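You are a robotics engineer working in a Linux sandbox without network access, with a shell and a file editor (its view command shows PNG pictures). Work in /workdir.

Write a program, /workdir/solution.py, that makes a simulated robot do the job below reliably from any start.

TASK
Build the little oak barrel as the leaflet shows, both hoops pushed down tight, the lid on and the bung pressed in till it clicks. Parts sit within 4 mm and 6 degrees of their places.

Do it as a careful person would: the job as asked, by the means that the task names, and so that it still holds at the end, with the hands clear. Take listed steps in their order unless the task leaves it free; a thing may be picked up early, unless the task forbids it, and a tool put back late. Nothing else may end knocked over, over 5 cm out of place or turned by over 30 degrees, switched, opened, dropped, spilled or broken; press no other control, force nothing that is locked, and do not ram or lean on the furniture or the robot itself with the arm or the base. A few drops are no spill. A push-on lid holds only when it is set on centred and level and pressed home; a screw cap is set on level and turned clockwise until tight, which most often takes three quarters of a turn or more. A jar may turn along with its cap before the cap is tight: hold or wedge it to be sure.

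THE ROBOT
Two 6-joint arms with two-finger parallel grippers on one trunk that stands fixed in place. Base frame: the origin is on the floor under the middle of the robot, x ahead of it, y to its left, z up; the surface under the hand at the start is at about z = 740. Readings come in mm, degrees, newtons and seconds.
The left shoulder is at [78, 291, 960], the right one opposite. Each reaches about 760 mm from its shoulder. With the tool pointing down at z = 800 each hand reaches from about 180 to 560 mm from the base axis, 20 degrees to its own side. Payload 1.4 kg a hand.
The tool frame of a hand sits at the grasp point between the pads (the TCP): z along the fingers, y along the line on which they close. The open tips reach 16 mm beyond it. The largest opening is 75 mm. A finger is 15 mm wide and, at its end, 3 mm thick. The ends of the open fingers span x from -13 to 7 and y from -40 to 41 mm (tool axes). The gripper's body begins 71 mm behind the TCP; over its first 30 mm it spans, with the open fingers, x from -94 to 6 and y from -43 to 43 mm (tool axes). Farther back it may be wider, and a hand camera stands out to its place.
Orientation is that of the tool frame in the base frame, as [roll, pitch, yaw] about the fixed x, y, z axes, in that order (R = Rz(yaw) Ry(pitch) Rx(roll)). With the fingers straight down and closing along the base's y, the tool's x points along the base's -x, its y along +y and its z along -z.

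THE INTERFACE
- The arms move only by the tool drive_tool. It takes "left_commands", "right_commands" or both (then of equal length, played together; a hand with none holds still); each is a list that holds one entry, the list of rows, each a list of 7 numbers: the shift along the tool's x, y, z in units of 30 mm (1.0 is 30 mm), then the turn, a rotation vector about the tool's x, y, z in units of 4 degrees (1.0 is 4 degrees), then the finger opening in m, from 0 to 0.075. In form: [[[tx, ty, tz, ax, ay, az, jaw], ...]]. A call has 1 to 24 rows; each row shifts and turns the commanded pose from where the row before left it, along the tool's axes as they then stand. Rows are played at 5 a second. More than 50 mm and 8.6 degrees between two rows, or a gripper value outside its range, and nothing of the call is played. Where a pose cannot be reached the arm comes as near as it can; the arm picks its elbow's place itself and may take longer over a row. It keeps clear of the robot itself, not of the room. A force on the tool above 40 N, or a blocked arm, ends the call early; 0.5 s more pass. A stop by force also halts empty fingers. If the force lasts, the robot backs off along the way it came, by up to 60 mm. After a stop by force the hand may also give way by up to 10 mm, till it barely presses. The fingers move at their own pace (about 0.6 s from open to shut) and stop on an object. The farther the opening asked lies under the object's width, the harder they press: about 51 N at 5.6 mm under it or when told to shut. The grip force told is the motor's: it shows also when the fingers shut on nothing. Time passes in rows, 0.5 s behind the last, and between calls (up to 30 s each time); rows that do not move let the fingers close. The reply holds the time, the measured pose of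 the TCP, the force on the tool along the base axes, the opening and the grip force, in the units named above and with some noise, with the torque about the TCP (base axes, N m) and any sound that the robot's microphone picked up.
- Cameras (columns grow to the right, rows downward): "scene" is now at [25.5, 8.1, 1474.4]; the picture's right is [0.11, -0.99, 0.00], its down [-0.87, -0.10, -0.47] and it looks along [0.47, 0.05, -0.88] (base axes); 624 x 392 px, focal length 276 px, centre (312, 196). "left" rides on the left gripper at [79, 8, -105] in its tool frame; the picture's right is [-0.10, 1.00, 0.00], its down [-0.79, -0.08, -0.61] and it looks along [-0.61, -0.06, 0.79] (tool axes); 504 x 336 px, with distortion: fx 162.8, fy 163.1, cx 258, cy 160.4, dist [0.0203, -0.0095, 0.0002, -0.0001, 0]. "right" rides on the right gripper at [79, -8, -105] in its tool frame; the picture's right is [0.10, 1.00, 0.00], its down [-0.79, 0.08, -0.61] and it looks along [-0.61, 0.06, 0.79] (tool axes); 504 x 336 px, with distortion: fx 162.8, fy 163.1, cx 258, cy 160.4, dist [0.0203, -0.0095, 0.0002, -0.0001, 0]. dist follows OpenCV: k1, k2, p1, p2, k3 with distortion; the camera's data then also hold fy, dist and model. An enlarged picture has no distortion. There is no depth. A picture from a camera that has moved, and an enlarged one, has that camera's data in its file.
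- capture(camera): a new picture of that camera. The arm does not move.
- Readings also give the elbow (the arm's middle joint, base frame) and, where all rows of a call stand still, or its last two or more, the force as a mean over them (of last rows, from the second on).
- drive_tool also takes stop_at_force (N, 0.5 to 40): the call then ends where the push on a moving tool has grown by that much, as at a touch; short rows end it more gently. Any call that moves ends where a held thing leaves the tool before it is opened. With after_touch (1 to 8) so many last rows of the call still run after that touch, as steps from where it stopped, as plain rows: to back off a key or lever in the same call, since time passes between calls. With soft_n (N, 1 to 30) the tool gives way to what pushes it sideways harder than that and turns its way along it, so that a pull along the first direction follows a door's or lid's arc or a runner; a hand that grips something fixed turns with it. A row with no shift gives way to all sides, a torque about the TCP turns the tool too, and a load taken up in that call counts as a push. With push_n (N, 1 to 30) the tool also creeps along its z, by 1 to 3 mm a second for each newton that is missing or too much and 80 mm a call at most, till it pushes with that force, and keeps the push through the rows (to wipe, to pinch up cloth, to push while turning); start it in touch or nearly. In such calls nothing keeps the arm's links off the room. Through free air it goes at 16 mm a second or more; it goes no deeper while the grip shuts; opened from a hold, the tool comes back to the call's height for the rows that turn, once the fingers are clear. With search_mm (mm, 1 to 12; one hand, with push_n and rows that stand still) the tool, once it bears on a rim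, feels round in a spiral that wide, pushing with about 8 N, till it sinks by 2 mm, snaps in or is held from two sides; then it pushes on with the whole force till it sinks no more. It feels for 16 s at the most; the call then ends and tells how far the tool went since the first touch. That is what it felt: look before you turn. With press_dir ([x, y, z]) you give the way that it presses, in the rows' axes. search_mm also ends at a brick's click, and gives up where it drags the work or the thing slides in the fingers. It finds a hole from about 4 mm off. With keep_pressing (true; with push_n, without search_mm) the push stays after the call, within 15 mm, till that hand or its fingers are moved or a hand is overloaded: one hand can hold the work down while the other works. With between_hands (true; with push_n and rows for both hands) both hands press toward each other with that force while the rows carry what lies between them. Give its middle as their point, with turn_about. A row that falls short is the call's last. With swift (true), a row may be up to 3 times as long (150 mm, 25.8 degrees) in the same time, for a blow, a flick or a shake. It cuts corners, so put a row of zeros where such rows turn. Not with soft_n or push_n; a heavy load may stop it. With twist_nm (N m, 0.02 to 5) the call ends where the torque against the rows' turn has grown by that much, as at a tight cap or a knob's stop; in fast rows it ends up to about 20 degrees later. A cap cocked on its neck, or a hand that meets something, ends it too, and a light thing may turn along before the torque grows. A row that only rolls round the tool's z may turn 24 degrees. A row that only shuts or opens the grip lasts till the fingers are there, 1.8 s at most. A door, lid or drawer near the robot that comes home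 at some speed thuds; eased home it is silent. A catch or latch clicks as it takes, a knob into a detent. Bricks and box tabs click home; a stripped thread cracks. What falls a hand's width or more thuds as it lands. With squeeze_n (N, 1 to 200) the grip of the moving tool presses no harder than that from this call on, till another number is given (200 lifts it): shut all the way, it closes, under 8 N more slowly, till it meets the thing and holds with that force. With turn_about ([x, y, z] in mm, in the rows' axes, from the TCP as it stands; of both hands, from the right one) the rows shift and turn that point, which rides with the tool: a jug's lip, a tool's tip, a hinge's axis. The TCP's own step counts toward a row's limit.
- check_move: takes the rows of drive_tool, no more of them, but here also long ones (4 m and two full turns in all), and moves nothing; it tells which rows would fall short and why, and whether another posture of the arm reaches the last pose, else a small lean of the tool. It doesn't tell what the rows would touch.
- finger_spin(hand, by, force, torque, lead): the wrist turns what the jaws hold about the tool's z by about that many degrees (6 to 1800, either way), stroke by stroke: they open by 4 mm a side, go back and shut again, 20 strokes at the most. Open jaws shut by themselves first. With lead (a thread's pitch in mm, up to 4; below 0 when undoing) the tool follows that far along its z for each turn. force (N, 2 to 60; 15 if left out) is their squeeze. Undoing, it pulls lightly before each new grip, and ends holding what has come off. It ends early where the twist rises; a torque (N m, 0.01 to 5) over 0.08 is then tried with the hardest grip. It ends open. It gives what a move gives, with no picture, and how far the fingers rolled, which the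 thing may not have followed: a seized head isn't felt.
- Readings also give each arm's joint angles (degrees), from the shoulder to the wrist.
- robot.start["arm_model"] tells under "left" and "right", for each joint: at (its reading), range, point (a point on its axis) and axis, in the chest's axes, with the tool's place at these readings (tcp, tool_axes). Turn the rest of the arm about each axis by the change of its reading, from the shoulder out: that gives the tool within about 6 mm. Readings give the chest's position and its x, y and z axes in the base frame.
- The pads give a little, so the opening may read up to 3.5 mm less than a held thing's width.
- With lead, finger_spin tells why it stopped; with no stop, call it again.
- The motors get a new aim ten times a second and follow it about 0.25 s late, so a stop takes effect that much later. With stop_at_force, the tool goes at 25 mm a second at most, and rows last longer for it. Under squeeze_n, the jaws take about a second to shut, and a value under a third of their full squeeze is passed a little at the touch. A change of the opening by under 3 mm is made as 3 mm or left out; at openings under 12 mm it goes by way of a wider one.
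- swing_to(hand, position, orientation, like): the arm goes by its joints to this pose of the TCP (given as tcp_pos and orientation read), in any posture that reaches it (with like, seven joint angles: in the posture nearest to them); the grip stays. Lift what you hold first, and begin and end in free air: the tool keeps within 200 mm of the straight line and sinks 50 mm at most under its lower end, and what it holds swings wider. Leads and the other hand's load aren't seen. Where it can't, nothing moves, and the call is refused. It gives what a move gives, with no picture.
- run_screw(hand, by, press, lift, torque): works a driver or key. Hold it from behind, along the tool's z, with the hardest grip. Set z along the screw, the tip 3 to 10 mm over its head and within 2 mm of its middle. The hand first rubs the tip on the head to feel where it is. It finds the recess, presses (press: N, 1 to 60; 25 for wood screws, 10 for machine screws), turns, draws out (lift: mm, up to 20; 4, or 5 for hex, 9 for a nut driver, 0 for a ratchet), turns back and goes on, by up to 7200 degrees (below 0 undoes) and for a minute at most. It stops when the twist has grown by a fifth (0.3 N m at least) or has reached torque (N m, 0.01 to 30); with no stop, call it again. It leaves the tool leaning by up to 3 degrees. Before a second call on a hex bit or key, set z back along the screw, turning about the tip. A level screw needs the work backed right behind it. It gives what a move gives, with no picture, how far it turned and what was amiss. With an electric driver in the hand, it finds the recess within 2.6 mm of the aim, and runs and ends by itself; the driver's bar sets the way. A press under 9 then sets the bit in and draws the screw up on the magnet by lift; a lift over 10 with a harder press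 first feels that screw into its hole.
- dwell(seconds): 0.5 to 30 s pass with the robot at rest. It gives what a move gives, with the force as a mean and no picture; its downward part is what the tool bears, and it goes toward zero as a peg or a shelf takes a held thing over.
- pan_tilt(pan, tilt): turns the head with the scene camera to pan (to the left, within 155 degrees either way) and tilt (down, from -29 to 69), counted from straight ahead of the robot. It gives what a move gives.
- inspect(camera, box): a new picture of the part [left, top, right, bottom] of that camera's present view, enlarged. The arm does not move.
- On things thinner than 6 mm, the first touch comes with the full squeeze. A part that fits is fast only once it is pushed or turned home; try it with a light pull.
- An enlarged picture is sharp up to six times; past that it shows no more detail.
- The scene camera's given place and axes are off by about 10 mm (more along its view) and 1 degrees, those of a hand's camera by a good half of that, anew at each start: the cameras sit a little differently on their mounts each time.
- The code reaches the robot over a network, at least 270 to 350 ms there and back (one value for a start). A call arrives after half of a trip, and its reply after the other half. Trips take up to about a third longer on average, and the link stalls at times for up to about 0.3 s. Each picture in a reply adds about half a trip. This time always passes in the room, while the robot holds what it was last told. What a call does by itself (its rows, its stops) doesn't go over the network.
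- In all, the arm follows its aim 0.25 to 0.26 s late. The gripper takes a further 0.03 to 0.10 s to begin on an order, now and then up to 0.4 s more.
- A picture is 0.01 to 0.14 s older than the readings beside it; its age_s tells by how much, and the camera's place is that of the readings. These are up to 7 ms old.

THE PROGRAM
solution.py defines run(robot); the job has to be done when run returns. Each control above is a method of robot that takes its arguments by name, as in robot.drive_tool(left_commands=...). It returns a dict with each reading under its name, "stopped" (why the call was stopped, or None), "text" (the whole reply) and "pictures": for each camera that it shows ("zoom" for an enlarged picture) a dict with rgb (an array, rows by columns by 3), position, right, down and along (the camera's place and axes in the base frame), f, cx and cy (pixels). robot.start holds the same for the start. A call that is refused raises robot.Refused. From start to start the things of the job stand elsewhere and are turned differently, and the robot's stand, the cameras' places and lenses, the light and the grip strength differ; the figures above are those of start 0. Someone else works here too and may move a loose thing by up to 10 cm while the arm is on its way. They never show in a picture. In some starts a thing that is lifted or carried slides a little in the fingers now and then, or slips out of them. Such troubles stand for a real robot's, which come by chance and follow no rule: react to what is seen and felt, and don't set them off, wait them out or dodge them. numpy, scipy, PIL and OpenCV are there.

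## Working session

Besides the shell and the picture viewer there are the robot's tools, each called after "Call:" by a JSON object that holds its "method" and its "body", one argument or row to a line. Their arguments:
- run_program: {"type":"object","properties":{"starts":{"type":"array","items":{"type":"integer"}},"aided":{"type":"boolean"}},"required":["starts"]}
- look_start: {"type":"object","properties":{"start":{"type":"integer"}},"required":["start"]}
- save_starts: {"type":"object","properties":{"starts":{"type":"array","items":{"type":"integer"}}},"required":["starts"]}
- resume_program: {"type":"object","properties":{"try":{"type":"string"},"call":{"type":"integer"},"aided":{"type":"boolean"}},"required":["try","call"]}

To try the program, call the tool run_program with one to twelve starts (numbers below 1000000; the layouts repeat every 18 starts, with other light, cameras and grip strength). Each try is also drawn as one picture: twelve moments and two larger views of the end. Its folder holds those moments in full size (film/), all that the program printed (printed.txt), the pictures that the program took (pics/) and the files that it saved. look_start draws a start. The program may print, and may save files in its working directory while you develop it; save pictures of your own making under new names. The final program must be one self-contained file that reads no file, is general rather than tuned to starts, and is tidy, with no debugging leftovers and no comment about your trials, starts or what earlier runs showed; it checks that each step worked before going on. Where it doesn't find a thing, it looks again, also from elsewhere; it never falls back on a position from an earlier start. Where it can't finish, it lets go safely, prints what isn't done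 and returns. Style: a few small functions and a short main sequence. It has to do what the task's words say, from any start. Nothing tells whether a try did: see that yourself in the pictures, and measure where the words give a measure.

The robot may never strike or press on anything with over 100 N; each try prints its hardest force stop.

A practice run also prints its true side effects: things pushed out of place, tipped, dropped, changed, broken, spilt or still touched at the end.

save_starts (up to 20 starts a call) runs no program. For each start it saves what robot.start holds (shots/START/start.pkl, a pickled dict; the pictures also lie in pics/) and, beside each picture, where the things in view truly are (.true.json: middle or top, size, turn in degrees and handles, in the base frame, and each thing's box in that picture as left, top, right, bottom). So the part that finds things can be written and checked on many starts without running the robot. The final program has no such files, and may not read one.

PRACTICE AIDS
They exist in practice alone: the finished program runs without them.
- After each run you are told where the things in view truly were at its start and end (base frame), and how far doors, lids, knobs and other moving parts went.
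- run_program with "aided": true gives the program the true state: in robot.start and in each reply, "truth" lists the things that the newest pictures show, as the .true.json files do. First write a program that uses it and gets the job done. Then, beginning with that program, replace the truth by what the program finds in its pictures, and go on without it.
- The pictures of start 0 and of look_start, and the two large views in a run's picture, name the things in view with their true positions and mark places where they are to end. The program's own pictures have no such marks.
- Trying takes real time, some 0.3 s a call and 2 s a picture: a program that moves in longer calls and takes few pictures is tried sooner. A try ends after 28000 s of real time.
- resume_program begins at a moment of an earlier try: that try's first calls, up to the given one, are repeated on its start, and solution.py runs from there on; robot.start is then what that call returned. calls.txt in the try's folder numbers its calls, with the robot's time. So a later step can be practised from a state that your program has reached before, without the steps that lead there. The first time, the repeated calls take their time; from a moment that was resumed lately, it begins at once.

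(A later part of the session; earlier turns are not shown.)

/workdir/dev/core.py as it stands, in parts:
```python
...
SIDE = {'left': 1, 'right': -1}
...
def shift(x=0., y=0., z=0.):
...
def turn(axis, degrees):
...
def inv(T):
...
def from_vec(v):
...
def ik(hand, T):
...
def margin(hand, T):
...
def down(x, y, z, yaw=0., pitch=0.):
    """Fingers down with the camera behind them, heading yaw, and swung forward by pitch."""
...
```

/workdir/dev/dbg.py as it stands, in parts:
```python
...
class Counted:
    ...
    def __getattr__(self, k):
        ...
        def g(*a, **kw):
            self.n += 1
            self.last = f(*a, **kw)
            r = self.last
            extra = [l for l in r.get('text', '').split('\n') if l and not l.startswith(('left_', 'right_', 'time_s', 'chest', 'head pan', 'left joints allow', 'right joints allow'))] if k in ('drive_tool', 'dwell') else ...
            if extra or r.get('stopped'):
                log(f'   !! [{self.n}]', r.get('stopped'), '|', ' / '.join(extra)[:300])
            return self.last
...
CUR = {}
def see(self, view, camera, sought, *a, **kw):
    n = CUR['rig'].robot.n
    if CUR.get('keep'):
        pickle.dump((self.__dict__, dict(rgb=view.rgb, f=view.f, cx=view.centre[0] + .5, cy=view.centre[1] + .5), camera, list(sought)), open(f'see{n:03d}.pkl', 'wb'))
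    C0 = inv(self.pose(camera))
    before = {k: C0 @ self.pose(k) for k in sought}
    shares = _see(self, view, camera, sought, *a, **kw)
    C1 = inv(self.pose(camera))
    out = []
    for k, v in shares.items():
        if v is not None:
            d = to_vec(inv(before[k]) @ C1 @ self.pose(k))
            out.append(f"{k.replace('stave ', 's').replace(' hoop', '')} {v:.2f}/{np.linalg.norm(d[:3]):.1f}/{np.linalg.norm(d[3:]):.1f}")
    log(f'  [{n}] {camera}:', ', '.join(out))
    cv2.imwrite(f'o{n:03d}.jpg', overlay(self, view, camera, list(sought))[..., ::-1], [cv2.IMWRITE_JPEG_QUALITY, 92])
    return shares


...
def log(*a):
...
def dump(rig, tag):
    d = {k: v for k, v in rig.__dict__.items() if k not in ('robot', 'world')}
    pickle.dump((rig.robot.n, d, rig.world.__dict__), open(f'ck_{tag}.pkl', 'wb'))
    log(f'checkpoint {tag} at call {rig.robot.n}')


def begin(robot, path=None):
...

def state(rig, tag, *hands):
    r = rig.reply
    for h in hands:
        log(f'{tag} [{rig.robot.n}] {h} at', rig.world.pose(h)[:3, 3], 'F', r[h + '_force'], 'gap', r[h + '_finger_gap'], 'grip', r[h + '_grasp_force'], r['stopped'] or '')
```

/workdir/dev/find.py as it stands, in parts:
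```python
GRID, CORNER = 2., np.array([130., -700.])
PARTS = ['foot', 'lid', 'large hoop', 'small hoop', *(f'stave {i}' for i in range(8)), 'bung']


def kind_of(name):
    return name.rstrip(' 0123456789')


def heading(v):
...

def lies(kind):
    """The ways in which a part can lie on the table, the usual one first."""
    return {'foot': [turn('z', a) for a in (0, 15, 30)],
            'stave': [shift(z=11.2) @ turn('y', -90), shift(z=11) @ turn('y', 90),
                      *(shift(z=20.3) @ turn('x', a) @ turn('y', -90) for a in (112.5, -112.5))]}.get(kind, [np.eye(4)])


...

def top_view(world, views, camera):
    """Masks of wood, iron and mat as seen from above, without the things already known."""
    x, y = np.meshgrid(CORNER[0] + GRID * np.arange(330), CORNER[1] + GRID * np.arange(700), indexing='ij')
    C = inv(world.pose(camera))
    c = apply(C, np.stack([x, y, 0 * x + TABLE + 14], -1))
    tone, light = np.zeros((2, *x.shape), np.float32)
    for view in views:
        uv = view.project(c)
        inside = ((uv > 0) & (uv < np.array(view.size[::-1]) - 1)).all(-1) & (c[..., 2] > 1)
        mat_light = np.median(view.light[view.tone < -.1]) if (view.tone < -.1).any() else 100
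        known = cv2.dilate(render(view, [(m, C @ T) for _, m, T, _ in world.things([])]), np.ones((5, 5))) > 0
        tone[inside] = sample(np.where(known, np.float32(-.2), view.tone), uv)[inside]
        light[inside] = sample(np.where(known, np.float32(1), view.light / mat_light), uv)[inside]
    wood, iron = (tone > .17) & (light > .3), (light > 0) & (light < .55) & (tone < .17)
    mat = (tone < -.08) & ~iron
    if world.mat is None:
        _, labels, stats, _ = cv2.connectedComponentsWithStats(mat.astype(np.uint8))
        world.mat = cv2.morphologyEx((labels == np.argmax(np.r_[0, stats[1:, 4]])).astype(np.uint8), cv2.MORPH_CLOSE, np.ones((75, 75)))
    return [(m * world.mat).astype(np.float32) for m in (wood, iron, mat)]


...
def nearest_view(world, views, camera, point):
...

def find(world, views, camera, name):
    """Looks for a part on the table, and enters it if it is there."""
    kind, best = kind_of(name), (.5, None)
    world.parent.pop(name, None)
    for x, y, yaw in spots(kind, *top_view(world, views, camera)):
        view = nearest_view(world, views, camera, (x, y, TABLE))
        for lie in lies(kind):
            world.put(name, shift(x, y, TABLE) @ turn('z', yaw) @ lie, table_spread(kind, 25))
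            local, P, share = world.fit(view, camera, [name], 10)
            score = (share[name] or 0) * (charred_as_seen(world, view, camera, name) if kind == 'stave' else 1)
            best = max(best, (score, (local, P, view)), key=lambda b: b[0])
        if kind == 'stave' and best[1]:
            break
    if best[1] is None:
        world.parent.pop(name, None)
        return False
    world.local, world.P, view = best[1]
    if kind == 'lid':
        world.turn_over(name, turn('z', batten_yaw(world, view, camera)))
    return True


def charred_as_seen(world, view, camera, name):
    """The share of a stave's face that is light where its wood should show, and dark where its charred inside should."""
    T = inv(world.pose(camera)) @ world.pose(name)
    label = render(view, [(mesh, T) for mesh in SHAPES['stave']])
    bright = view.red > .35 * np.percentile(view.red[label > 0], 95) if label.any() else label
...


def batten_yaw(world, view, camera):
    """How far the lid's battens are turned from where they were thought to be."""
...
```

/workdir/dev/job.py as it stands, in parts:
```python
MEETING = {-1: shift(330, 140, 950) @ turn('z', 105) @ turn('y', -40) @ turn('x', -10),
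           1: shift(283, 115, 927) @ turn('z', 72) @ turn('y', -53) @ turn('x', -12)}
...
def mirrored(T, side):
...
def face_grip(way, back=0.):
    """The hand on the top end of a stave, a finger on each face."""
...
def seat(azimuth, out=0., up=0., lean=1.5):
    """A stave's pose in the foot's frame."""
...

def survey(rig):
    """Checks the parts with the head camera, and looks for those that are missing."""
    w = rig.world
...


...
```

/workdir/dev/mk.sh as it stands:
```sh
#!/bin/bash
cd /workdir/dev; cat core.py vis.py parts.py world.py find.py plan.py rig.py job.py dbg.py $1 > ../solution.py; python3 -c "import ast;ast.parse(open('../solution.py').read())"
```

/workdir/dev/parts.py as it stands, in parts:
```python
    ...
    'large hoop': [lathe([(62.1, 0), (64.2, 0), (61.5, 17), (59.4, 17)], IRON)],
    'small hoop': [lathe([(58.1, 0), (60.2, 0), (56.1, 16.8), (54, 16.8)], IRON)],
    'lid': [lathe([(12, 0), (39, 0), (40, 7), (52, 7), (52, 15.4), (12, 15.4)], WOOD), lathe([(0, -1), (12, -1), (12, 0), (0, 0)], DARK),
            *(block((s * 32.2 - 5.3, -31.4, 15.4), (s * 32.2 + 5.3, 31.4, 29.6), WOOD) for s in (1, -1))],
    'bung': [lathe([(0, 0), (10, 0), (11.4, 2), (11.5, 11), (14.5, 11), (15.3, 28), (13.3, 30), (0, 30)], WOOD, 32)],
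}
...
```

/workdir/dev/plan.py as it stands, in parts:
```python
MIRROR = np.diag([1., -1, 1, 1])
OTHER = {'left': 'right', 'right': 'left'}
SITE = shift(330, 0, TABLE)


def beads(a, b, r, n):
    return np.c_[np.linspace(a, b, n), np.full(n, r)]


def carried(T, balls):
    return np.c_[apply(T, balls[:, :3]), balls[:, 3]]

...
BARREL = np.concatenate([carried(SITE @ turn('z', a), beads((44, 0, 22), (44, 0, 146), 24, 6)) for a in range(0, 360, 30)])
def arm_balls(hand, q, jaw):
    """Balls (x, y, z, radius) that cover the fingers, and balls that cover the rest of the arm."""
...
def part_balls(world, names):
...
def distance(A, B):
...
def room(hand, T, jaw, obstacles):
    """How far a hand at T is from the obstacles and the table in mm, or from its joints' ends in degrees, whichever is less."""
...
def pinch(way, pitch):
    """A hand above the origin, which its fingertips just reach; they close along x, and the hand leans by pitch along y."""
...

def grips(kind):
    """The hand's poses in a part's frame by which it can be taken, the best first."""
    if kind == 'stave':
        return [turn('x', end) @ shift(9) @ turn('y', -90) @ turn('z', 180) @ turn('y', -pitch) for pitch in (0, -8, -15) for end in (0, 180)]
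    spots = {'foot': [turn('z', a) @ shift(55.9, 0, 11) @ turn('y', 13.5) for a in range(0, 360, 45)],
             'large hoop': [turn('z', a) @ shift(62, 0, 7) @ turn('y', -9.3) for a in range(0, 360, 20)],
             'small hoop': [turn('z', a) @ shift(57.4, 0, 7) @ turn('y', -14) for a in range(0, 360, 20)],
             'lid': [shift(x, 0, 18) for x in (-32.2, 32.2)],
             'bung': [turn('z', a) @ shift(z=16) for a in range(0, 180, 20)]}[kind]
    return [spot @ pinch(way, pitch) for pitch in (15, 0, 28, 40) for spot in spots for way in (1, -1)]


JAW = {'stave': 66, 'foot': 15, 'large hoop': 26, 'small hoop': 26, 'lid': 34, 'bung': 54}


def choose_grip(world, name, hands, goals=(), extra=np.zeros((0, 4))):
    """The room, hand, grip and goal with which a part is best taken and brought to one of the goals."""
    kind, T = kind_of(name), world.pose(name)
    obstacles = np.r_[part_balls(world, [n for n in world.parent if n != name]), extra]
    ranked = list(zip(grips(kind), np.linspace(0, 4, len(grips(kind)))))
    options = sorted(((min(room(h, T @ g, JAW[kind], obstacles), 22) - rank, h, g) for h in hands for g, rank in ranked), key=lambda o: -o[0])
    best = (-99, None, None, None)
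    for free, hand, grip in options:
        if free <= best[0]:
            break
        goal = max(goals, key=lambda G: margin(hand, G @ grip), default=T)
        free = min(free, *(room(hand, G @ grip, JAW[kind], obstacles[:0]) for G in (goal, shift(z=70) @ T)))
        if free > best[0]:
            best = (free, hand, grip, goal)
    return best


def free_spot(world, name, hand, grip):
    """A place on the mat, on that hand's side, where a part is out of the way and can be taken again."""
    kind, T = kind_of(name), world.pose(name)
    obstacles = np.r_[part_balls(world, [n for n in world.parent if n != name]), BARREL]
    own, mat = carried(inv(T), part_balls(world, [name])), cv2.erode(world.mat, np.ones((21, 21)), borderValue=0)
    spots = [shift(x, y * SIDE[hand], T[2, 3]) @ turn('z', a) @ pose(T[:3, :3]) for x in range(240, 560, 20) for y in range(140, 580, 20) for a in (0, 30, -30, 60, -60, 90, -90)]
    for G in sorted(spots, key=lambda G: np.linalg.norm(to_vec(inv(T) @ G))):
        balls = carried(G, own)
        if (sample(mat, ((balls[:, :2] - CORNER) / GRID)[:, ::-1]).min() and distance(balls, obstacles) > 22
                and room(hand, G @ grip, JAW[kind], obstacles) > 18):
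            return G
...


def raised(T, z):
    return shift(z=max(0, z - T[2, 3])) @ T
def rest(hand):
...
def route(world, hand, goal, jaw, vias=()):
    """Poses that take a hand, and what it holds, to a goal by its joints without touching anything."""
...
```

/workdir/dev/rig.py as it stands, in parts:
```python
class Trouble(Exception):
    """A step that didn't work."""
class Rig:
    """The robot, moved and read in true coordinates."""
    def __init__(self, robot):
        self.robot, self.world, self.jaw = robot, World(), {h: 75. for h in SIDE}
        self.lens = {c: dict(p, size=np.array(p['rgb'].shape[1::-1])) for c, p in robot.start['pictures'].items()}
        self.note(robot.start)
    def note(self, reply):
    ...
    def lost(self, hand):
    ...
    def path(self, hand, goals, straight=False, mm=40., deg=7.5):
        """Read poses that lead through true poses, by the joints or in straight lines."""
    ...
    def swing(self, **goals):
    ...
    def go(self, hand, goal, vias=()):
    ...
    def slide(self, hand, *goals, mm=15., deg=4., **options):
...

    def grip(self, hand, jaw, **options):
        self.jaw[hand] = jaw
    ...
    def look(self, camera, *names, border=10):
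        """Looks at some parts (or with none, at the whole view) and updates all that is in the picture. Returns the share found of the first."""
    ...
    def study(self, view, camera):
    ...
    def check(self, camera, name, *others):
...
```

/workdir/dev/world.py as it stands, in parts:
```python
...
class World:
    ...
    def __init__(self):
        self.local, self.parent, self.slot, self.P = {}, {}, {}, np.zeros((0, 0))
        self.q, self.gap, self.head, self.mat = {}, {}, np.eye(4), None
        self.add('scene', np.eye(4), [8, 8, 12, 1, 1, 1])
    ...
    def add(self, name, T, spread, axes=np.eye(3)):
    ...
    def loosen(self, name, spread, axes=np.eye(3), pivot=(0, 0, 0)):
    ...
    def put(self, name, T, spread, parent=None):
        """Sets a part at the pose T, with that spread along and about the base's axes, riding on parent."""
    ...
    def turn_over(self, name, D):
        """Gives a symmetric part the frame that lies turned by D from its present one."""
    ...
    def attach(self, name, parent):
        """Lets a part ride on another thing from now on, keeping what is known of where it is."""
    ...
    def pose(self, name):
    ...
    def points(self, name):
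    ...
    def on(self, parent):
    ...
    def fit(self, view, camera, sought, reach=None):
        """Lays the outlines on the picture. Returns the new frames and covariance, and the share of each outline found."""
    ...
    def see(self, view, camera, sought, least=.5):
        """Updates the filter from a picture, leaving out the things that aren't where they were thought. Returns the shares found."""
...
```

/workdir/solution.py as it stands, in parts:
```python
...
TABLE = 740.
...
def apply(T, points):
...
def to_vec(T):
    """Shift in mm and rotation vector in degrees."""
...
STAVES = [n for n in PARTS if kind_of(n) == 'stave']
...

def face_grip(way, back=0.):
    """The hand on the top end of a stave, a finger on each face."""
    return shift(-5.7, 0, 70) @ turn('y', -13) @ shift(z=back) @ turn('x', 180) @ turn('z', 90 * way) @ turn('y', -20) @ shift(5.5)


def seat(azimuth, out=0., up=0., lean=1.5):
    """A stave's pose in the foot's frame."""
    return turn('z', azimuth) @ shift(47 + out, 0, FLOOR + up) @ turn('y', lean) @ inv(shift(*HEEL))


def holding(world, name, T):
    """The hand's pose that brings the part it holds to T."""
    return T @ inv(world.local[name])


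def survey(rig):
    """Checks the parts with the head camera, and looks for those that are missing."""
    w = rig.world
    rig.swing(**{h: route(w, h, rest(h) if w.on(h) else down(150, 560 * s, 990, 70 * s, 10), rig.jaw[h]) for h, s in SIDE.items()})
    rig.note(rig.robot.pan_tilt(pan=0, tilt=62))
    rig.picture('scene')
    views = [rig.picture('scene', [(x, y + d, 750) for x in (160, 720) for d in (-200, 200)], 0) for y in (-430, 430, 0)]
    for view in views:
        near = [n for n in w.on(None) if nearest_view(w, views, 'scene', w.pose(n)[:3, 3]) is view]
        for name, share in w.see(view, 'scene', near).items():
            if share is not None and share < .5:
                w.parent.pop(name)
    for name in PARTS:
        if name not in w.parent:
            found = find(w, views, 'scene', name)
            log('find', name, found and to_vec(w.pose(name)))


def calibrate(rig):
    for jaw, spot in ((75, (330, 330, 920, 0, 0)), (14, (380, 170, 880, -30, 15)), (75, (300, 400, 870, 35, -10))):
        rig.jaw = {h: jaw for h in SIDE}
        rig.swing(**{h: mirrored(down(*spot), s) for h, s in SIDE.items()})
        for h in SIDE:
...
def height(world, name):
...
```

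```bash
cd /workdir/dev; python3 - <<'E'
s=open('parts.py').read()
s=s.replace("[(58.1, 0), (60.2, 0), (56.1, 16.8), (54, 16.8)]","[(58.3, 0), (60.3, 0), (56.1, 16.2), (54, 16.2)]")
s=s.replace("(11.5, 11), (14.5, 11), (15.3, 28), (13.3, 30)","(11.5, 10.8), (14.5, 10.8), (15.5, 28), (13.9, 30)")
s=s.replace("(52, 7), (52, 15.4)","(52.2, 7), (52.2, 15.4)")
open('parts.py','w').write(s)
E
cat > t14.py <<'E'
from lib import *
src=open('job.py').read()
exec(src[:src.index('def survey')])
F=SITE@turn('z',22.5)
for hand in SIDE:
  for way in (1,-1):
    print(hand,way,[ (int(heading((F@turn('z',a))[:3,0])), int(min(room(hand,F@seat(a,o,u)@mirrored(face_grip(way),-SIDE[hand]),28,np.zeros((0,4))) for o,u in ((0,0),(40,45))))) for a in range(0,360,45)])
t=time.time()
for i in range(200): room('left',down(330,100,900),30,BARREL)
print((time.time()-t)/200); t=time.time()
for i in range(200): margin('left',down(330,100,900))
print((time.time()-t)/200)
E
python3 t14.py
```

```text
left 1 [(22, 41), (67, 36), (112, 15), (157, -103), (-157, -146), (-112, -138), (-67, 5), (-22, 29)]
left -1 [(22, -144), (67, -141), (112, -100), (157, 18), (-157, 38), (-112, 40), (-67, 26), (-22, -99)]
right 1 [(22, 29), (67, 5), (112, -138), (157, -146), (-157, -103), (-112, 15), (-67, 36), (-22, 41)]
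right -1 [(22, -99), (67, 26), (112, 40), (157, 38), (-157, 18), (-112, -100), (-67, -141), (-22, -144)]
0.00038335919380187987
8.201956748962402e-05
```

```bash
cd /workdir/dev; cat > t15.py <<'E'
from lib import *
src=open('job.py').read()
exec(src[:src.index('def survey')])
def score(S, giver, held, grip):
    taker=OTHER[giver]
    poses=[(giver,S@held,70),(taker,S@grip(0),38),(taker,S@grip(75),38)]
    free=min(margin(h,T) for h,T,_ in poses)
    if free<0: return free-99
    own=np.r_[np.concatenate(arm_balls(giver,ik(giver,S@held),70)),BARREL]
    return min(room(giver,S@held,70,BARREL), *(room(h,T,j,own) for h,T,j in poses[1:]), distance(carried(S,beads((0,0,-70),(0,0,70),26,5)),BARREL)-10)
G={'up':shift(9)@turn('y',-90)@turn('z',180),'down':shift(-6.5)@turn('y',90),
   'sideA':shift(4.7,12,0)@turn('x',90)@turn('z',-90),'sideB':shift(4.7,-12,0)@turn('x',-90)@turn('z',90)}
for k,g in G.items():
  print(k,'stave z in tool',inv(g)[:3,2].round(2))
  if inv(g)[0,2]>0: g=turn('x',180)@g
  for way in (1,-1):
    t=time.time()
    grip=lambda back: face_grip(way,back)
    rng=np.random.default_rng(0)
    f=lambda S:score(S,'left',g,grip)
    seeds=[M@turn('z',a) for M in MEETING.values() for a in range(0,360,45)]
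    res=[]
    for S in seeds:
        b=f(S)
        for i in range(250):
            N=S@from_vec(rng.normal(size=6)*[25,25,25,14,14,14]*(1-i/280))
            s=f(N)
            if s>b: b,S=s,N
        res.append((b,S))
    res.sort(key=lambda r:-r[0])
    print(k,way,'std',round(f(MEETING[way]),1),[round(r[0]) for r in res[:6]],'pos',res[0][1][:3,3].round(),'axis',res[0][1][:3,2].round(2),'x',res[0][1][:3,0].round(2),round(time.time()-t,1))
E
python3 t15.py
```

```text
up stave z in tool [-1. -0.  0.]
up 1 std 19.2 [42, 41, 39, 34, 33, 33] pos [156.  52. 979.] axis [-0.5  -0.42  0.76] x [0.31 0.73 0.61] 5.4
up -1 std 44.9 [53, 53, 53, 53, 53, 53] pos [ 412.   35. 1054.] axis [-0.41 -0.62  0.67] x [-0.39  0.78  0.48] 5.8
down stave z in tool [-1.  0.  0.]
down 1 std -175.3 [32, 32, 32, 32, 32, 32] pos [ 443.   67. 1031.] axis [-0.04 -0.66  0.75] x [ 0.96 -0.23 -0.15] 5.4
down -1 std -186.8 [32, 32, 32, 32, 32, 32] pos [177. 116. 933.] axis [-0.3  -0.67  0.68] x [-0.23 -0.64 -0.73] 5.3
sideA stave z in tool [-1.  0.  0.]
sideA 1 std -169.1 [45, 45, 45, 45, 45, 45] pos [ 437.  129. 1139.] axis [-0.42 -0.62  0.66] x [0.72 0.21 0.66] 5.4
sideA -1 std -141.1 [23, 23, 23, 23, 23, 23] pos [247. 112. 984.] axis [ 0.37 -0.64  0.68] x [0.28 0.77 0.57] 5.1
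sideB stave z in tool [-1. -0.  0.]
sideB 1 std -198.0 [23, 23, 23, 23, 23, 23] pos [290.  78. 981.] axis [ 0.03 -0.89  0.45] x [-0.6  -0.38 -0.71] 5.0
sideB -1 std -198.0 [45, 45, 45, 45, 45, 45] pos [ 329.   70. 1091.] axis [-0.5  -0.76  0.41] x [-0.67  0.04 -0.74] 5.2
```

```bash
cd /workdir/dev; mkdir -p old; cp job.py plan.py find.py rig.py dbg.py old/; python3 - <<'E'
s=open('find.py').read()
old=s[s.index("PARTS = ["):s.index("def kind_of")]
s=s.replace(old,'''STAVES = [f'stave {i}' for i in range(8)]
PARTS = ['foot', 'lid', 'large hoop', 'small hoop', *STAVES, 'bung']
HEEL, FLOOR, TOP = (-6, 0, -80), 4, 164
PLACES = {'large hoop': ('foot', 116.7), 'small hoop': ('foot', 141.8), 'lid': ('foot', 157.4), 'bung': ('lid', 4.6)}


''')
old=s[s.index("def lies("):s.index("def top_view")]
s=s.replace(old,'''def seat(azimuth, out=0., up=0., lean=1.5):
    """A stave's pose in the foot's frame."""
    return turn('z', azimuth) @ shift(47 + out, 0, FLOOR + up) @ turn('y', lean) @ inv(shift(*HEEL))


def slot(world, name):
    return 45 * (round(heading(world.local[name][:3, 3]) / 45) % 8)


def free_slots(world):
    taken = [slot(world, n) for n in world.on('foot') if n in STAVES]
    return [a for a in range(0, 360, 45) if a not in taken]


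def lies(kind):
    """The ways in which a part can lie on the table, the usual one first."""
    return {'foot': [turn('z', a) for a in (0, 15, 30)],
            'stave': [shift(z=11.2) @ turn('y', -90), shift(z=11) @ turn('y', 90),
                      *(shift(z=20.3) @ turn('x', a) @ turn('y', -90) for a in (112.5, -112.5))],
            'bung': [np.eye(4), *(turn('z', a) @ shift(-16, 0, 14) @ turn('y', 87) for a in range(0, 360, 45))]}.get(kind, [np.eye(4)])


def table_spread(kind, across):
    return [across, across, .5, *([1, .3] if kind == 'stave' else [.2, .2]), across / 3]


''')
old=s[s.index("def find("):s.index("def charred_as_seen")]
s=s.replace(old,'''def guesses(world, views, camera, name):
    """Groups of (pose, spread, parent) at which a missing part may be: on the table, or fallen into its place."""
    kind = kind_of(name)
    for x, y, yaw in spots(kind, *top_view(world, views, camera)):
        yield [(shift(x, y, TABLE) @ turn('z', yaw) @ lie, table_spread(kind, 25), None) for lie in lies(kind)]
    if name in world.lifted and kind == 'stave':
        yield [(world.pose('foot') @ seat(a), [1] * 6, 'foot') for a in free_slots(world)]
    elif name in world.lifted and kind in PLACES:
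        base, z = PLACES[kind]
        yield [(world.pose(base) @ shift(z=z + up), [2, 2, 4, 5, 5, 0], base) for up in (0, 8)]


def find(world, views, camera, name):
    """Looks for a part, and enters it if it is there."""
    kind, best = kind_of(name), (.5, None)
    for group in list(guesses(world, views, camera, name)):
        for T, spread, parent in group:
            view = nearest_view(world, views, camera, T[:3, 3])
            world.put(name, T, spread, parent)
            local, P, share = world.fit(view, camera, [name], 10)
            score = (share[name] or 0) * (charred_as_seen(world, view, camera, name) if kind == 'stave' and not parent else 1)
            best = max(best, (score - .05 * (best[1] is not None and kind == 'bung'), (local, P, view, parent)), key=lambda b: b[0])
        if kind == 'stave' and best[1]:
            break
    world.parent.pop(name, None)
    if best[1]:
        world.local, world.P, view, world.parent[name] = best[1]
        if kind == 'lid':
            world.turn_over(name, turn('z', batten_yaw(world, view, camera)))
    return bool(best[1])


''')
open('find.py','w').write(s)

s=open('world.py').read()
s=s.replace("self.q, self.gap, self.head, self.mat = {}, {}, np.eye(4), None","self.q, self.gap, self.head, self.mat, self.lifted = {}, {}, np.eye(4), None, set()")
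open('world.py','w').write(s)

s=open('plan.py').read()
old=s[s.index("def grips(kind)"):s.index("def free_spot")]
s=s.replace(old,'''def grips(kind):
    """The hand's poses in a part's frame by which it can be taken, the best first."""
    if kind == 'stave':
        sides = [shift(9) @ turn('y', -90) @ turn('z', 180), shift(-6.5) @ turn('y', 90),
                 *(shift(4.7, 12 * s) @ turn('x', 90 * s) @ turn('z', -90 * s) for s in (1, -1))]
        return [turn('x', end) @ side @ turn('y', -pitch) for pitch in (0, -8, -15) for side in sides for end in (0, 180)]
    spots = {'foot': [turn('z', a) @ shift(55.9, 0, 11) @ turn('y', 13.5) for a in range(0, 360, 45)],
             'large hoop': [turn('z', a) @ shift(62, 0, 7) @ turn('y', -9.3) for a in range(0, 360, 20)],
             'small hoop': [turn('z', a) @ shift(57.4, 0, 7) @ turn('y', -14) for a in range(0, 360, 20)],
             'lid': [shift(x, 0, 18) for x in (-32.2, 32.2)],
             'bung': [turn('z', a) @ shift(z=16) for a in range(0, 180, 18)]}[kind]
    pitches = (15, 0, 28, 40, 52, 60) if kind == 'bung' else (15, 0, 28, 40)
    return [spot @ pinch(way, pitch) for pitch in pitches for spot in spots for way in (1, -1)]


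def width(kind, grip):
    """What the fingers' gap reads in a grip."""
    return {'stave': 47.4 if abs(grip[1, 1]) > .7 else 13, 'foot': 2.6, 'lid': 11.2, 'bung': 29.2}.get(kind, 2)


def opening(kind, grip):
    return width(kind, grip) + {'stave': 19, 'foot': 12.4}.get(kind, 24)


def choose_grip(world, name, hands, goals=(), extra=NOTHING):
    """The room, hand, grip and goal with which a part is best taken from above and brought to one of the goals."""
    kind, T = kind_of(name), world.pose(name)
    obstacles = np.r_[part_balls(world, [n for n in world.parent if n != name]), extra]
    usable = [g for g in grips(kind) if (T @ g)[2, 2] < -.7 and abs((T @ g)[2, 1]) < (.5 if kind == 'stave' else .3)]
    options = [(min(room(h, T @ g, opening(kind, g), obstacles), 22) - rank, h, g)
               for h in hands for g, rank in zip(usable, np.linspace(0, 4, len(usable)))]
    best = (-99, None, None, None)
    for free, hand, grip in sorted(options, key=lambda o: -o[0]):
        if free <= best[0]:
            break
        goal = max(goals, key=lambda G: room(hand, G @ grip, 30, NOTHING), default=T)
        free = min(free, *(room(hand, G @ grip, 30, NOTHING) for G in (goal, shift(z=70) @ T)))
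        if free > best[0]:
            best = (free, hand, grip, goal)
    return best


''')
s=s.replace("room(hand, G @ grip, JAW[kind], obstacles) > 18","room(hand, G @ grip, opening(kind, grip), obstacles) > 18")
s=s.replace("SITE = shift(330, 0, TABLE)\n","""SITE = shift(330, 0, TABLE)
NOTHING = np.zeros((0, 4))
MEETING = {-1: shift(330, 140, 950) @ turn('z', 105) @ turn('y', -40) @ turn('x', -10),
           1: shift(283, 115, 927) @ turn('z', 72) @ turn('y', -53) @ turn('x', -12)}


def mirrored(T, side):
    return T if side > 0 else MIRROR @ T @ MIRROR
""")
s=s.replace("def raised(T, z):",'''def face_grip(way, back=0.):
    """The right hand on the top end of a stave, a finger on each face."""
    return shift(-5.7, 0, 70) @ turn('y', -13) @ shift(z=back) @ turn('x', 180) @ turn('z', 90 * way) @ turn('y', -20) @ shift(5.5)


def meeting(held, way):
    """A stave's pose in which the right hand can take it from the left, which holds it with that grip."""
    def merit(S):
        giver, taker = S @ held, [S @ face_grip(way, back) for back in (0, 75)]
        free = min(margin('left', giver), *(margin('right', T) for T in taker))
        if free < 0:
            return free - 99
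        others = np.concatenate([*arm_balls('left', ik('left', giver), 70), BARREL])
        free = min(room('left', giver, 70, BARREL), *(room('right', T, 38, others) for T in taker),
                   distance(carried(S, beads((0, 0, -70), (0, 0, 70), 36, 5)), BARREL))
        return min(free, 24) - .03 * np.linalg.norm(S[:3, 3] - (330, 160, 940))

    if merit(MEETING[way]) > 10:
        return MEETING[way]
    random, found = np.random.default_rng(0), []
    for S in (M @ turn('z', a) for M in MEETING.values() for a in range(0, 360, 60)):
        best = (merit(S), S)
        for size in np.linspace(1, .1, 250):
            S = best[1] @ from_vec(size * random.normal(size=6) * [25, 25, 25, 14, 14, 14])
            best = max(best, (merit(S), S), key=lambda b: b[0])
        found.append(best)
    return max(found, key=lambda b: b[0])[1]


def next_slot(world, giver, count):
    """The slot for the next of the count staves on the giver's side, so that the wall grows in one piece from the far side to the near."""
    free = sorted(free_slots(world), key=lambda a: -SIDE[giver] * heading((world.pose('foot') @ turn('z', a))[:3, 0]))
    beside = [a for a in free if not {(a + 45) % 360, (a - 45) % 360} <= set(free)]
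    return min(beside or free, key=lambda a: abs(free.index(a) + 1 - count))


def raised(T, z):''')
open('plan.py','w').write(s)

s=open('rig.py').read()
s=s.replace("""        self.lens = {c""","""        self.slots, self.pressed = {}, set()
        self.lens = {c""")
s=s.replace("""    def grip(self, hand""",'''    def lower(self, hand, goal, force, mm=3):
        """Lowers a hand gently to a goal, and makes sure that nothing stopped it short."""
        for _ in range(2):
            self.slide(hand, shift(z=-1) @ goal, mm=mm, stop_at_force=force)
            if self.world.pose(hand)[2, 3] < goal[2, 3] + 3:
                return
        raise Trouble(f'something is in the way of the {hand} hand')

    def grip(self, hand''')
open('rig.py','w').write(s)
E
cat > job.py <<'E'

RIM = {'large hoop': (59.4, 17), 'small hoop': (54, 16.2)}


def holding(world, name, T):
    """The hand's pose that brings the part it holds to T."""
    return T @ inv(world.local[name])


def missing(world):
    return [n for n in PARTS if n not in world.parent]


def in_place(world, name):
    """Whether a part sits in the barrel as it should."""
    base, z = PLACES.get(name, ('foot', 0))
    if world.parent.get(name) != base:
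        return False
    T = inv(seat(slot(world, name), lean=1) if name in STAVES else shift(z=z)) @ world.local[name]
    return np.linalg.norm(T[:3, 3]) < 3.5 and T[2, 2] > np.cos(np.radians(4.5))


def rest_hands(rig):
    rig.swing(**{h: route(rig.world, h, rest(h), rig.jaw[h]) for h in SIDE})


def survey(rig):
    """Checks the parts with the head camera, and looks for those that are missing, if need be also with the hands' cameras."""
    w = rig.world
    rig.swing(**{h: route(w, h, rest(h) if w.on(h) else down(150, 560 * s, 990, 70 * s, 10), rig.jaw[h]) for h, s in SIDE.items()})
    rig.note(rig.robot.pan_tilt(pan=0, tilt=62))
    rig.picture('scene')
    views = [rig.picture('scene', [(x, y + d, 750) for x in (160, 720) for d in (-200, 200)], 0) for y in (-430, 430, 0)]
    for view in views:
        near = [n for n in w.on(None) + w.on('foot') if nearest_view(w, views, 'scene', w.pose(n)[:3, 3]) is view]
        for name, share in w.see(view, 'scene', near).items():
            if share is not None and share < (.2 if w.parent[name] else .5) and not w.on(name):
                w.parent.pop(name)
    for name in missing(w):
        find(w, views, 'scene', name)
    rest_hands(rig)
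    for hand, spot in ((h, s) for s in ((440, 190, 950, -50), (300, 260, 1000, 20)) for h in SIDE):
        if missing(w) and not w.on(hand):
            rig.go(hand, mirrored(down(*spot), SIDE[hand]))
            view = rig.picture(hand + ' camera')
            rig.study(view, hand + ' camera')
            for name in missing(w):
                find(w, [view], hand + ' camera', name)
            rig.go(hand, rest(hand))


def calibrate(rig):
    """Lets each hand's camera see its fingers and the parts from a few sides."""
    for jaw, spot in ((75, (330, 330, 920, 0, 0)), (14, (380, 170, 880, -30, 15)), (75, (300, 400, 870, 35, -10))):
        rig.jaw = {h: jaw for h in SIDE}
        rig.swing(**{h: mirrored(down(*spot), s) for h, s in SIDE.items()})
        for h in SIDE:
            rig.look(h + ' camera')
    rest_hands(rig)


def regard(rig, name, *others):
    """Looks at a part in the hand, which may have slid between the fingers. Returns the shares found of all outlines."""
    w, camera = rig.world, rig.world.parent[name] + ' camera'
    L = inv(w.local[name])
    view = rig.picture(camera, np.concatenate([w.points(n) for n in (name, *others)]))
    for spread in ([2, .1, 2, .3, 2, .3], [8, .3, 8, 1.5, 8, 1.5]):
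        w.loosen(name, spread, L[:3, :3], L[:3, 3])
        if (w.fit(view, camera, [name])[2][name] or 0) > .72:
            break
    shares = rig.study(view, camera)
    if shares[name] is not None and shares[name] < .4:
        raise Trouble(f'the {kind_of(name)} has slipped')
    return shares


def regard_over_barrel(rig, name):
    shares = regard(rig, name, 'foot')
    if max(shares[n] or 0 for n in ['foot', *rig.world.on('foot')]) < .4:
        raise Trouble('the foot is not where it was')


def close_on(rig, hand, name, gap):
    if abs(rig.grip(hand, 0) - gap) > min(3, .7 * gap):
        raise Trouble(f'no proper grip on the {kind_of(name)}')
    rig.world.attach(name, hand)
    rig.world.lifted.add(name)


def take(rig, name, hand, grip):
    """Grips a part that lies on the table, and lifts it."""
    w, kind, camera = rig.world, kind_of(name), hand + ' camera'
    if hand is None:
        raise Trouble(f'the {kind} is out of reach')
    rig.jaw[hand] = opening(kind, grip)
    rig.go(hand, shift(z=70) @ w.pose(name) @ grip)
    rig.check(camera, name)
    rig.slide(hand, shift(z=26) @ w.pose(name) @ grip)
    rig.check(camera, name)
    rig.lower(hand, shift(z=1) @ w.pose(name) @ grip, 15, mm=5)
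    close_on(rig, hand, name, width(kind, grip))
    w.loosen(name, [1.5, 1.5, 1.5, 3, 3, 3], pivot=grip[:3, 3])
    rig.slide(hand, shift(z=70) @ w.pose(hand))
    regard(rig, name)


def put_down(rig, name, goal):
    w, hand, kind = rig.world, rig.world.parent[name], kind_of(name)
    rig.go(hand, holding(w, name, shift(z=50) @ goal))
    regard(rig, name)
    rig.slide(hand, holding(w, name, shift(z=10) @ goal))
    rig.lower(hand, holding(w, name, goal), 10)
    rig.grip(hand, opening(kind, inv(w.local[name])))
    w.put(name, goal, table_spread(kind, 4))
    rig.slide(hand, shift(z=70) @ w.pose(hand))
    rig.check(hand + ' camera', name)
    rig.go(hand, rest(hand))


def put_aside(rig, name):
    w = rig.world
    if w.parent[name] is None:
        y = w.pose(name)[1, 3]
        middle = np.median([w.pose(n)[1, 3] for n in STAVES if n in w.parent]) if name in STAVES and abs(y) < 70 else 0
        _, hand, grip, _ = choose_grip(w, name, ['left' if y > middle else 'right'])
        rig.slots[name] = free_spot(w, name, hand, grip) if hand else None
        take(rig, name, hand, grip)
    put_down(rig, name, rig.slots[name])


def in_the_way(world):
    """The parts that would be in the barrel's way, or out of reach behind it."""
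    held = [n for n in PARTS[1:] if world.parent.get(n) in SIDE]
    return held or [n for n in world.on(None) if n != 'foot' and min(
        distance(part_balls(world, [n]), BARREL), choose_grip(world, n, SIDE, extra=BARREL)[0]) < 12]


def set_foot(rig):
    """Sets the foot where both hands reach all round it, with a corner toward the robot."""
    w, goal = rig.world, SITE @ turn('z', 22.5)
    for name in in_the_way(w):
        put_aside(rig, name)
    if w.parent['foot'] is None:
        w.turn_over('foot', turn('z', -45 * np.floor(heading(w.pose('foot')[:3, 0]) / 45)))
        take(rig, 'foot', *choose_grip(w, 'foot', SIDE, [goal])[1:3])
    put_down(rig, 'foot', goal)


def hand_over(rig, name, way):
    w, giver = rig.world, rig.world.parent[name]
    taker, side = OTHER[giver], SIDE[giver]
    if w.local[name][0, 2] > 0:
        w.turn_over(name, turn('x', 180))
    grip = lambda back: w.pose(name) @ mirrored(face_grip(way, back), side)
    rig.jaw[taker] = 38
    rig.go(giver, holding(w, name, mirrored(meeting(mirrored(inv(w.local[name]), side), way), side)))
    regard(rig, name)
    rig.go(taker, grip(75))
    rig.look(taker + ' camera', name)
    rig.slide(taker, grip(38))
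    rig.check(taker + ' camera', name)
    rig.slide(taker, grip(0), mm=8)
    close_on(rig, taker, name, 14.3)
    w.loosen(name, [1, 1, 1, 1, 1.5, 1.5], pivot=(-3, 0, 60))
    rig.grip(giver, min(w.gap[giver] + 23, 75))
    rig.slide(giver, w.pose(giver) @ shift(z=-50), mm=20)
    rig.look(giver + ' camera', name)
    rig.look(taker + ' camera', name)
    rig.go(giver, rest(giver))


def insert(rig, name, azimuth):
    w, hand = rig.world, rig.world.parent[name]
    camera = hand + ' camera'
    at = lambda out, up, a=azimuth: holding(w, name, w.pose('foot') @ seat(a, out, up))
    rig.go(hand, at(40, 45), [at(70, 60, azimuth + d) for d in (-30, 30, -60, 60)])
    regard_over_barrel(rig, name)
    rig.slide(hand, at(14, 30), mm=10)
    rig.look(camera, 'foot', name)
    rig.slide(hand, at(3.5, 28), mm=5)
    rig.look(camera, 'foot', name)
    rig.slide(hand, at(3.3, 25), at(3, 14), at(1.5, 6), mm=3, stop_at_force=10)
    rig.lower(hand, at(.5, -.5), 8, mm=2)
    rig.grip(hand, 28)
    w.attach(name, 'foot')
    w.loosen('foot', [.5, .5, 0, 0, 0, .3])
    for n in w.on('foot'):
        w.loosen(n, [.5, .5, .3, .7, 1, .7], pivot=HEEL)
    rig.slide(hand, shift(*45 * (w.pose(name) @ turn('y', -13))[:3, 2]) @ w.pose(hand), mm=10)
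    if rig.look(camera, name, 'foot') < .4 or not in_place(w, name):
        raise Trouble('the stave does not stand in the groove')
    rig.go(hand, rest(hand))


def stand_stave(rig):
    """Picks a stave up, passes it to the other hand, which takes it by its end, and stands it in the groove."""
    w = rig.world
    held = [n for n in STAVES if w.parent.get(n) in SIDE]
    if not held:
        loose = {h: [n for n in w.on(None) if n in STAVES and w.pose(n)[1, 3] * s > 0] for h, s in SIDE.items()}
        giver = max(SIDE, key=lambda h: len(loose[h]))
        if not loose[giver]:
            raise Trouble('a stave is missing')
        name = min(loose[giver], key=lambda n: abs(w.pose(n)[1, 3]) + 30 * max(0, 12 - choose_grip(w, n, [giver])[0]))
        rig.slots[name] = next_slot(w, giver, len(loose[giver]))
        take(rig, name, *choose_grip(w, name, [giver])[1:3])
    else:
        name = held[0]
    giver, azimuth = w.parent[name], rig.slots[name]
    if abs(w.local[name][2, 2]) < .7:
        over = w.pose('foot') @ seat(azimuth, 40, 45)
        hand_over(rig, name, max((1, -1), key=lambda way: margin(OTHER[giver], over @ mirrored(face_grip(way), SIDE[giver]))))
    insert(rig, name, azimuth)


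def bring(rig, name, z, step):
    """Holds a part a little over its place, z above its base and turned by a multiple of step. Returns the hand, and its pose by height."""
    w, base = rig.world, PLACES[name][0]
    place = lambda yaw, up=0: w.pose(base) @ shift(z=z + up) @ turn('z', yaw)
    if name not in w.parent:
        raise Trouble(f'the {name} is missing')
    if w.parent[name] is None:
        take(rig, name, *choose_grip(w, name, SIDE, [place(yaw) for yaw in range(0, 360, 45)])[1:3])
    hand = w.parent[name]
    if name == 'bung':
        w.turn_over(name, turn('z', heading(inv(w.local[name])[:3, 1]) - 90))
    yaw = max(range(0, 360, step), key=lambda a: room(hand, holding(w, name, place(a)), 30, NOTHING))
    at = lambda up: holding(w, name, place(yaw, up))
    rig.go(hand, at(42))
    regard_over_barrel(rig, name)
    rig.look('scene', name, base)
    rig.slide(hand, at(17), mm=8)
    rig.look(hand + ' camera', name, base)
    return hand, at


def leave(rig, hand, name, spread):
    """Lifts the hand off a part in the barrel, and measures how that sits."""
    w = rig.world
    w.loosen(name, spread)
    rig.slide(hand, shift(z=45) @ w.pose(hand))
    rig.look(hand + ' camera', name)
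    rig.go(hand, rest(hand))
    rig.look('scene', name, 'foot')


def place_hoop(rig, name):
    w = rig.world
    hand, at = bring(rig, name, TOP - 6, 15)
    rig.slide(hand, at(10), mm=3)
    rig.lower(hand, at(1), 8)
    rig.grip(hand, 14)
    w.put(name, w.pose('foot') @ shift(z=PLACES[name][1] + 1), [0] * 6, 'foot')
    for n in STAVES:
        w.put(n, w.pose('foot') @ seat(slot(w, n), lean=0), [.3, .3, .2, .2, .2, .2], 'foot')
    leave(rig, hand, name, [1, 1, 5, 2, 2, 0])


def press_rim(rig, name, yaw):
    """Presses on a hoop with a fingertip of each hand, on opposite sides. Returns whether both bore on it."""
    w, (r, h) = rig.world, RIM[name]
    rig.jaw = {hand: 30 for hand in SIDE}

    def tip(hand, out, up):
        rim = apply(w.pose(name) @ turn('z', yaw - heading(w.pose(name)[:3, 0])), (0, SIDE[hand] * r, h))
        return shift(*rim) @ turn('z', yaw) @ mirrored(shift(0, out, up) @ turn('x', -8) @ turn('y', 180) @ shift(-1, 17.5, -16), SIDE[hand])

    def both(*steps, mm, **options):
        return rig.play({hand: rig.path(hand, [tip(hand, *s) for s in steps], True, mm) for hand in SIDE}, **options)

    rig.swing(**{hand: route(w, hand, tip(hand, 14, 40), 30) for hand in SIDE})
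    for hand in SIDE:
        rig.look(hand + ' camera', name)
    both((6, 8), (3, 4), (-2.5, 2.5), mm=5)
    reply = both((-2.5, -14), mm=1.5, stop_at_force=28, settle=3)
    bore = all(-7 < (w.pose(hand) - tip(hand, 0, 0))[2, 3] < 2 for hand in SIDE)
    both((1, 4), (14, 40), mm=12)
    w.loosen(name, [.2, .2, 2, 1.5, 1.5, 0])
    rig.look('scene', name, 'foot')
    return bore


def press_hoop(rig, name):
    good = 0
    for yaw in (35, -35, 0, 55, -55):
        good += press_rim(rig, name, yaw)
        if good >= 2 and in_place(rig.world, name):
            break
    rest_hands(rig)
    if not good or not in_place(rig.world, name):
        raise Trouble(f'the {name} is not tight')


def place_lid(rig, name):
    hand, at = bring(rig, name, PLACES[name][1], 45)
    rig.slide(hand, at(11), mm=3)
    rig.lower(hand, at(0), 10, mm=2)
    rig.grip(hand, 24)
    rig.world.attach(name, 'foot')
    leave(rig, hand, name, [1, 1, 1.5, 1, 1, 1])


def push(rig, hand, goal):
    """Pushes down past a goal with some 30 N. Returns whether a snap was heard."""
    return 'snap' in str(rig.slide(hand, shift(z=-18) @ goal, mm=1.5, stop_at_force=28, settle=3).get('heard'))


def press_top(rig, name, height, jaw):
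    """Presses on the top of a part with both fingertips of one hand. Returns whether a snap was heard."""
    w = rig.world
    top = lambda grip, up: w.pose(name) @ shift(z=height + up) @ grip
    hand, grip = max(((h, pinch(way, 0)) for h in SIDE for way in (1, -1)), key=lambda o: room(o[0], top(o[1], 0), jaw, NOTHING))
    rig.jaw[hand] = jaw
    rig.go(hand, top(grip, 35))
    rig.look(hand + ' camera', 'lid')
    rig.slide(hand, top(grip, 8), mm=10)
    snap = push(rig, hand, top(grip, 0))
    w.loosen('lid', [.7, .7, .5, .3, .3, .5])
    leave(rig, hand, name, [.5, .5, 2, 1.5, 1.5, 0])
    return snap


def press_lid(rig, name):
    press_top(rig, name, 29.6, 62)
    if not in_place(rig.world, name):
        raise Trouble('the lid is not home')


def place_bung(rig, name):
    w = rig.world
    hand, at = bring(rig, name, PLACES[name][1], 180)
    rig.slide(hand, at(13), mm=2)
    rig.look(hand + ' camera', name, 'lid')
    rig.lower(hand, at(5.5), 10, mm=1.5)
    if push(rig, hand, at(0)):
        rig.pressed.add(name)
    rig.grip(hand, 42)
    w.put(name, w.pose('lid') @ shift(z=PLACES[name][1]), [0] * 6, 'lid')
    w.loosen('lid', [1, 1, .5, .3, .3, .5])
    leave(rig, hand, name, [.3, .3, 2, 1, 1, 0])


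def press_bung(rig, name):
    if not press_top(rig, name, 30, 8):
        raise Trouble('the bung has not clicked')


FITTING = {'large hoop': (place_hoop, press_hoop), 'small hoop': (place_hoop, press_hoop), 'lid': (place_lid, press_lid), 'bung': (place_bung, press_bung)}


def undone(rig):
    """What is still to do, in the leaflet's order."""
    w = rig.world
    on_site = w.parent.get('foot', 0) is None and (w.on('foot') or np.linalg.norm(to_vec(inv(SITE) @ w.pose('foot'))[:3]) < 20 and 'foot' in w.lifted)
    return ['foot'] * (not on_site) + ['staves'] * bool(free_slots(w)) + [n for n in FITTING if n not in rig.pressed]


def do_step(rig, step):
    w = rig.world
    if step == 'foot':
        if step not in w.parent:
            raise Trouble('the foot is missing')
        set_foot(rig)
    elif step == 'staves':
        stand_stave(rig)
    elif w.parent.get(step) != PLACES[step][0]:
        FITTING[step][0](rig, step)
    else:
        FITTING[step][1](rig, step)
        rig.pressed.add(step)


def recover(rig):
    """Draws the hands back, and takes stock."""
    w = rig.world
    for hand in SIDE:
        if rig.lost(hand):
            w.parent.pop(w.on(hand)[0])
        if not w.on(hand) and rig.jaw[hand] < 1:
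            rig.grip(hand, min(w.gap[hand] + 16, 75))
    for hand in sorted(SIDE, key=lambda h: len(w.on(h))):
        back = shift(z=45) @ w.pose(hand) if w.on(hand) else w.pose(hand) @ shift(z=-50)
        if margin(hand, back) > 0:
            rig.slide(hand, back)
    if w.parent.get('foot', 0) is None:
        w.loosen('foot', [3, 3, 0, 0, 0, 2])
    survey(rig)


def let_go(rig):
    """Lowers what the hands still hold to the table, and leaves it there."""
    for hand in SIDE:
        for name in rig.world.on(hand):
            rig.go(hand, rest(hand))
            rig.slide(hand, shift(z=TABLE - rig.world.points(name)[:, 2].min()) @ rest(hand), mm=5, stop_at_force=8)
            rig.grip(hand, 75)
            rig.world.parent.pop(name)
            rig.slide(hand, rest(hand))


def build(rig):
    """Works through the steps, taking stock after each one that goes wrong."""
    failures, shaken = 0, False
    while undone(rig) and failures < 6:
        try:
            if shaken:
                recover(rig)
            do_step(rig, undone(rig)[0])
            failures, shaken = max(failures - 1, 0), False
        except (Trouble, rig.robot.Refused) as trouble:
            print(f'Trying again: {trouble}')
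            failures, shaken = failures + 1, True
E
cat > main.py <<'E'


def run(robot):
    rig = Rig(robot)
    try:
        survey(rig)
        calibrate(rig)
        build(rig)
        let_go(rig)
        rest_hands(rig)
    except (Trouble, robot.Refused) as trouble:
        print(f'Stopped: {trouble}')
    print('Not done: ' + ', '.join(undone(rig)) if undone(rig) else 'The barrel is built.')
E
python3 - <<'E'
s=open('dbg.py').read()
s=s[:s.index("def state(")]
s=s.replace("log(f'   !! [{self.n}]', r.get('stopped'), '|', ' / '.join(extra)[:300])","log(f'   !! [{self.n}]', ' / '.join(extra or [r.get('stopped')]).split('; the commanded')[0].replace('the force on the tool changed by as much as was asked', 'touch')[:200])")
s+='''
def _wrap(name, after=None):
    f = globals()[name]
    def g(*a, **kw):
        args = [x if not isinstance(x, np.ndarray) else x[:3, 3].round() for x in a if not isinstance(x, (Rig, World, list))]
        if after is None:
            log(f'> {name}', *args)
        out = f(*a, **kw)
        if after:
            log(f'< {name}', *args, after(out, *a))
        return out
    globals()[name] = g


def _pose(w, n):
    return (w.parent[n], w.pose(n)[:3, 3], 'x', w.pose(n)[:3, 0], 'z', w.pose(n)[:3, 2]) if n in w.parent else None


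for _n in 'take put_down hand_over insert place_hoop press_hoop place_lid press_lid place_bung press_bung survey let_go'.split():
    _wrap(_n)
FITTING = {k: tuple(globals()[f.__name__] for f in v) for k, v in FITTING.items()}
_wrap('find', lambda out, w, v, c, n: ' '.join(map(str, _pose(w, n) or ['NOT FOUND'])))
_wrap('press_rim', lambda out, rig, n, y: f'{out} {to_vec(rig.world.local[n])}')
_wrap('leave', lambda out, rig, h, n, s: f'{to_vec(rig.world.local[n])}')
_regard, _play, _do_step, _recover = regard, Rig.play, do_step, recover


def regard(rig, name, *o):
    L = inv(rig.world.local[name])
    out = _regard(rig, name, *o)
    d = to_vec(rig.world.local[name] @ L)
    if np.abs(d).max() > 1.5:
        log('    slid', d)
    return out


def play(self, paths, settle=1, **options):
    out = _play(self, paths, settle, **options)
    if options or not any(paths.values()):
        for h in paths:
            err = (self.read[h][:3, 3] - paths[h][-1][:3, 3]) if paths[h] else ''
            log(f'    [{self.robot.n}] {h} {self.world.pose(h)[:3, 3]} short {err} F {out[h + "_force"]} gap {out[h + "_finger_gap"]}')
    return out


Rig.play = play


def do_step(rig, step):
    log(f'== {step} [{rig.robot.n}] t={rig.reply["time_s"]}')
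    dump(rig, f'{rig.robot.n:03d}')
    try:
        _do_step(rig, step)
    except Exception as e:
        log(f'TROUBLE [{rig.robot.n}]', str(e)[:150])
        dump(rig, f't{rig.robot.n:03d}')
        raise


def recover(rig):
    CUR['keep'] = True
    try:
        _recover(rig)
    except Exception as e:
        log(f'TROUBLE in recover [{rig.robot.n}]', str(e)[:150])
        raise


_picture = Rig.picture


def picture(self, camera, *a, **kw):
    v = _picture(self, camera, *a, **kw)
    if camera == 'scene' or not a:
        pickle.dump((self.world.__dict__, dict(rgb=v.rgb, f=v.f, cx=v.centre[0] + .5, cy=v.centre[1] + .5), camera, []), open(f'pic{self.robot.n:03d}.pkl', 'wb'))
    return v


Rig.picture = picture
'''
s=s.replace("    log(f'checkpoint {tag} at call {rig.robot.n}')\n","")
s=s.replace("out.append(f\"{k.replace('stave ', 's').replace(' hoop', '')} {v:.2f}/{np.linalg.norm(d[:3]):.1f}/{np.linalg.norm(d[3:]):.1f}\")","out.append(f\"{k.replace('stave ', 's').replace(' hoop', '')} {v*100:.0f}\" + (f'/{np.linalg.norm(d[:3]):.0f}' if np.linalg.norm(d[:3]) > 3 else ''))")
open('dbg.py','w').write(s)
E
cat > full.py <<'E'

def run(robot):
    rig = begin(robot)
    CUR['keep'] = True
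    try:
        survey(rig)
        calibrate(rig)
        build(rig)
        let_go(rig)
        rest_hands(rig)
    except (Trouble, robot.Refused) as trouble:
        print(f'Stopped: {trouble}')
    print('Not done: ' + ', '.join(undone(rig)) if undone(rig) else 'The barrel is built.')
E
./mk.sh full.py; df -h /workdir | tail -1; du -sh ../runs/017_start4; cat > undefined.py <<'E'
import ast,builtins,sys
src=open(sys.argv[1]).read(); t=ast.parse(src)
defined=set(dir(builtins))
for n in ast.walk(t):
    if isinstance(n,(ast.FunctionDef,ast.ClassDef)): defined.add(n.name)
    elif isinstance(n,ast.Name) and isinstance(n.ctx,ast.Store): defined.add(n.id)
    elif isinstance(n,ast.arg): defined.add(n.arg)
    elif isinstance(n,ast.alias): defined.add((n.asname or n.name).split('.')[0])
    elif isinstance(n,ast.ExceptHandler) and n.name: defined.add(n.name)
used={n.id for n in ast.walk(t) if isinstance(n,ast.Name) and isinstance(n.ctx,ast.Load)}
print('undefined',used-defined)
top={n.name for n in t.body if isinstance(n,(ast.FunctionDef,ast.ClassDef))}|{x.id for n in t.body if isinstance(n,ast.Assign) for tg in n.targets for x in ast.walk(tg) if isinstance(x,ast.Name)}
print('unused',top-used)
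E
python3 undefined.py ../solution.py
```

```text
/dev/vda        252G  1.9G   80G   3% /
85M	../runs/017_start4
undefined set()
unused {'run'}
```

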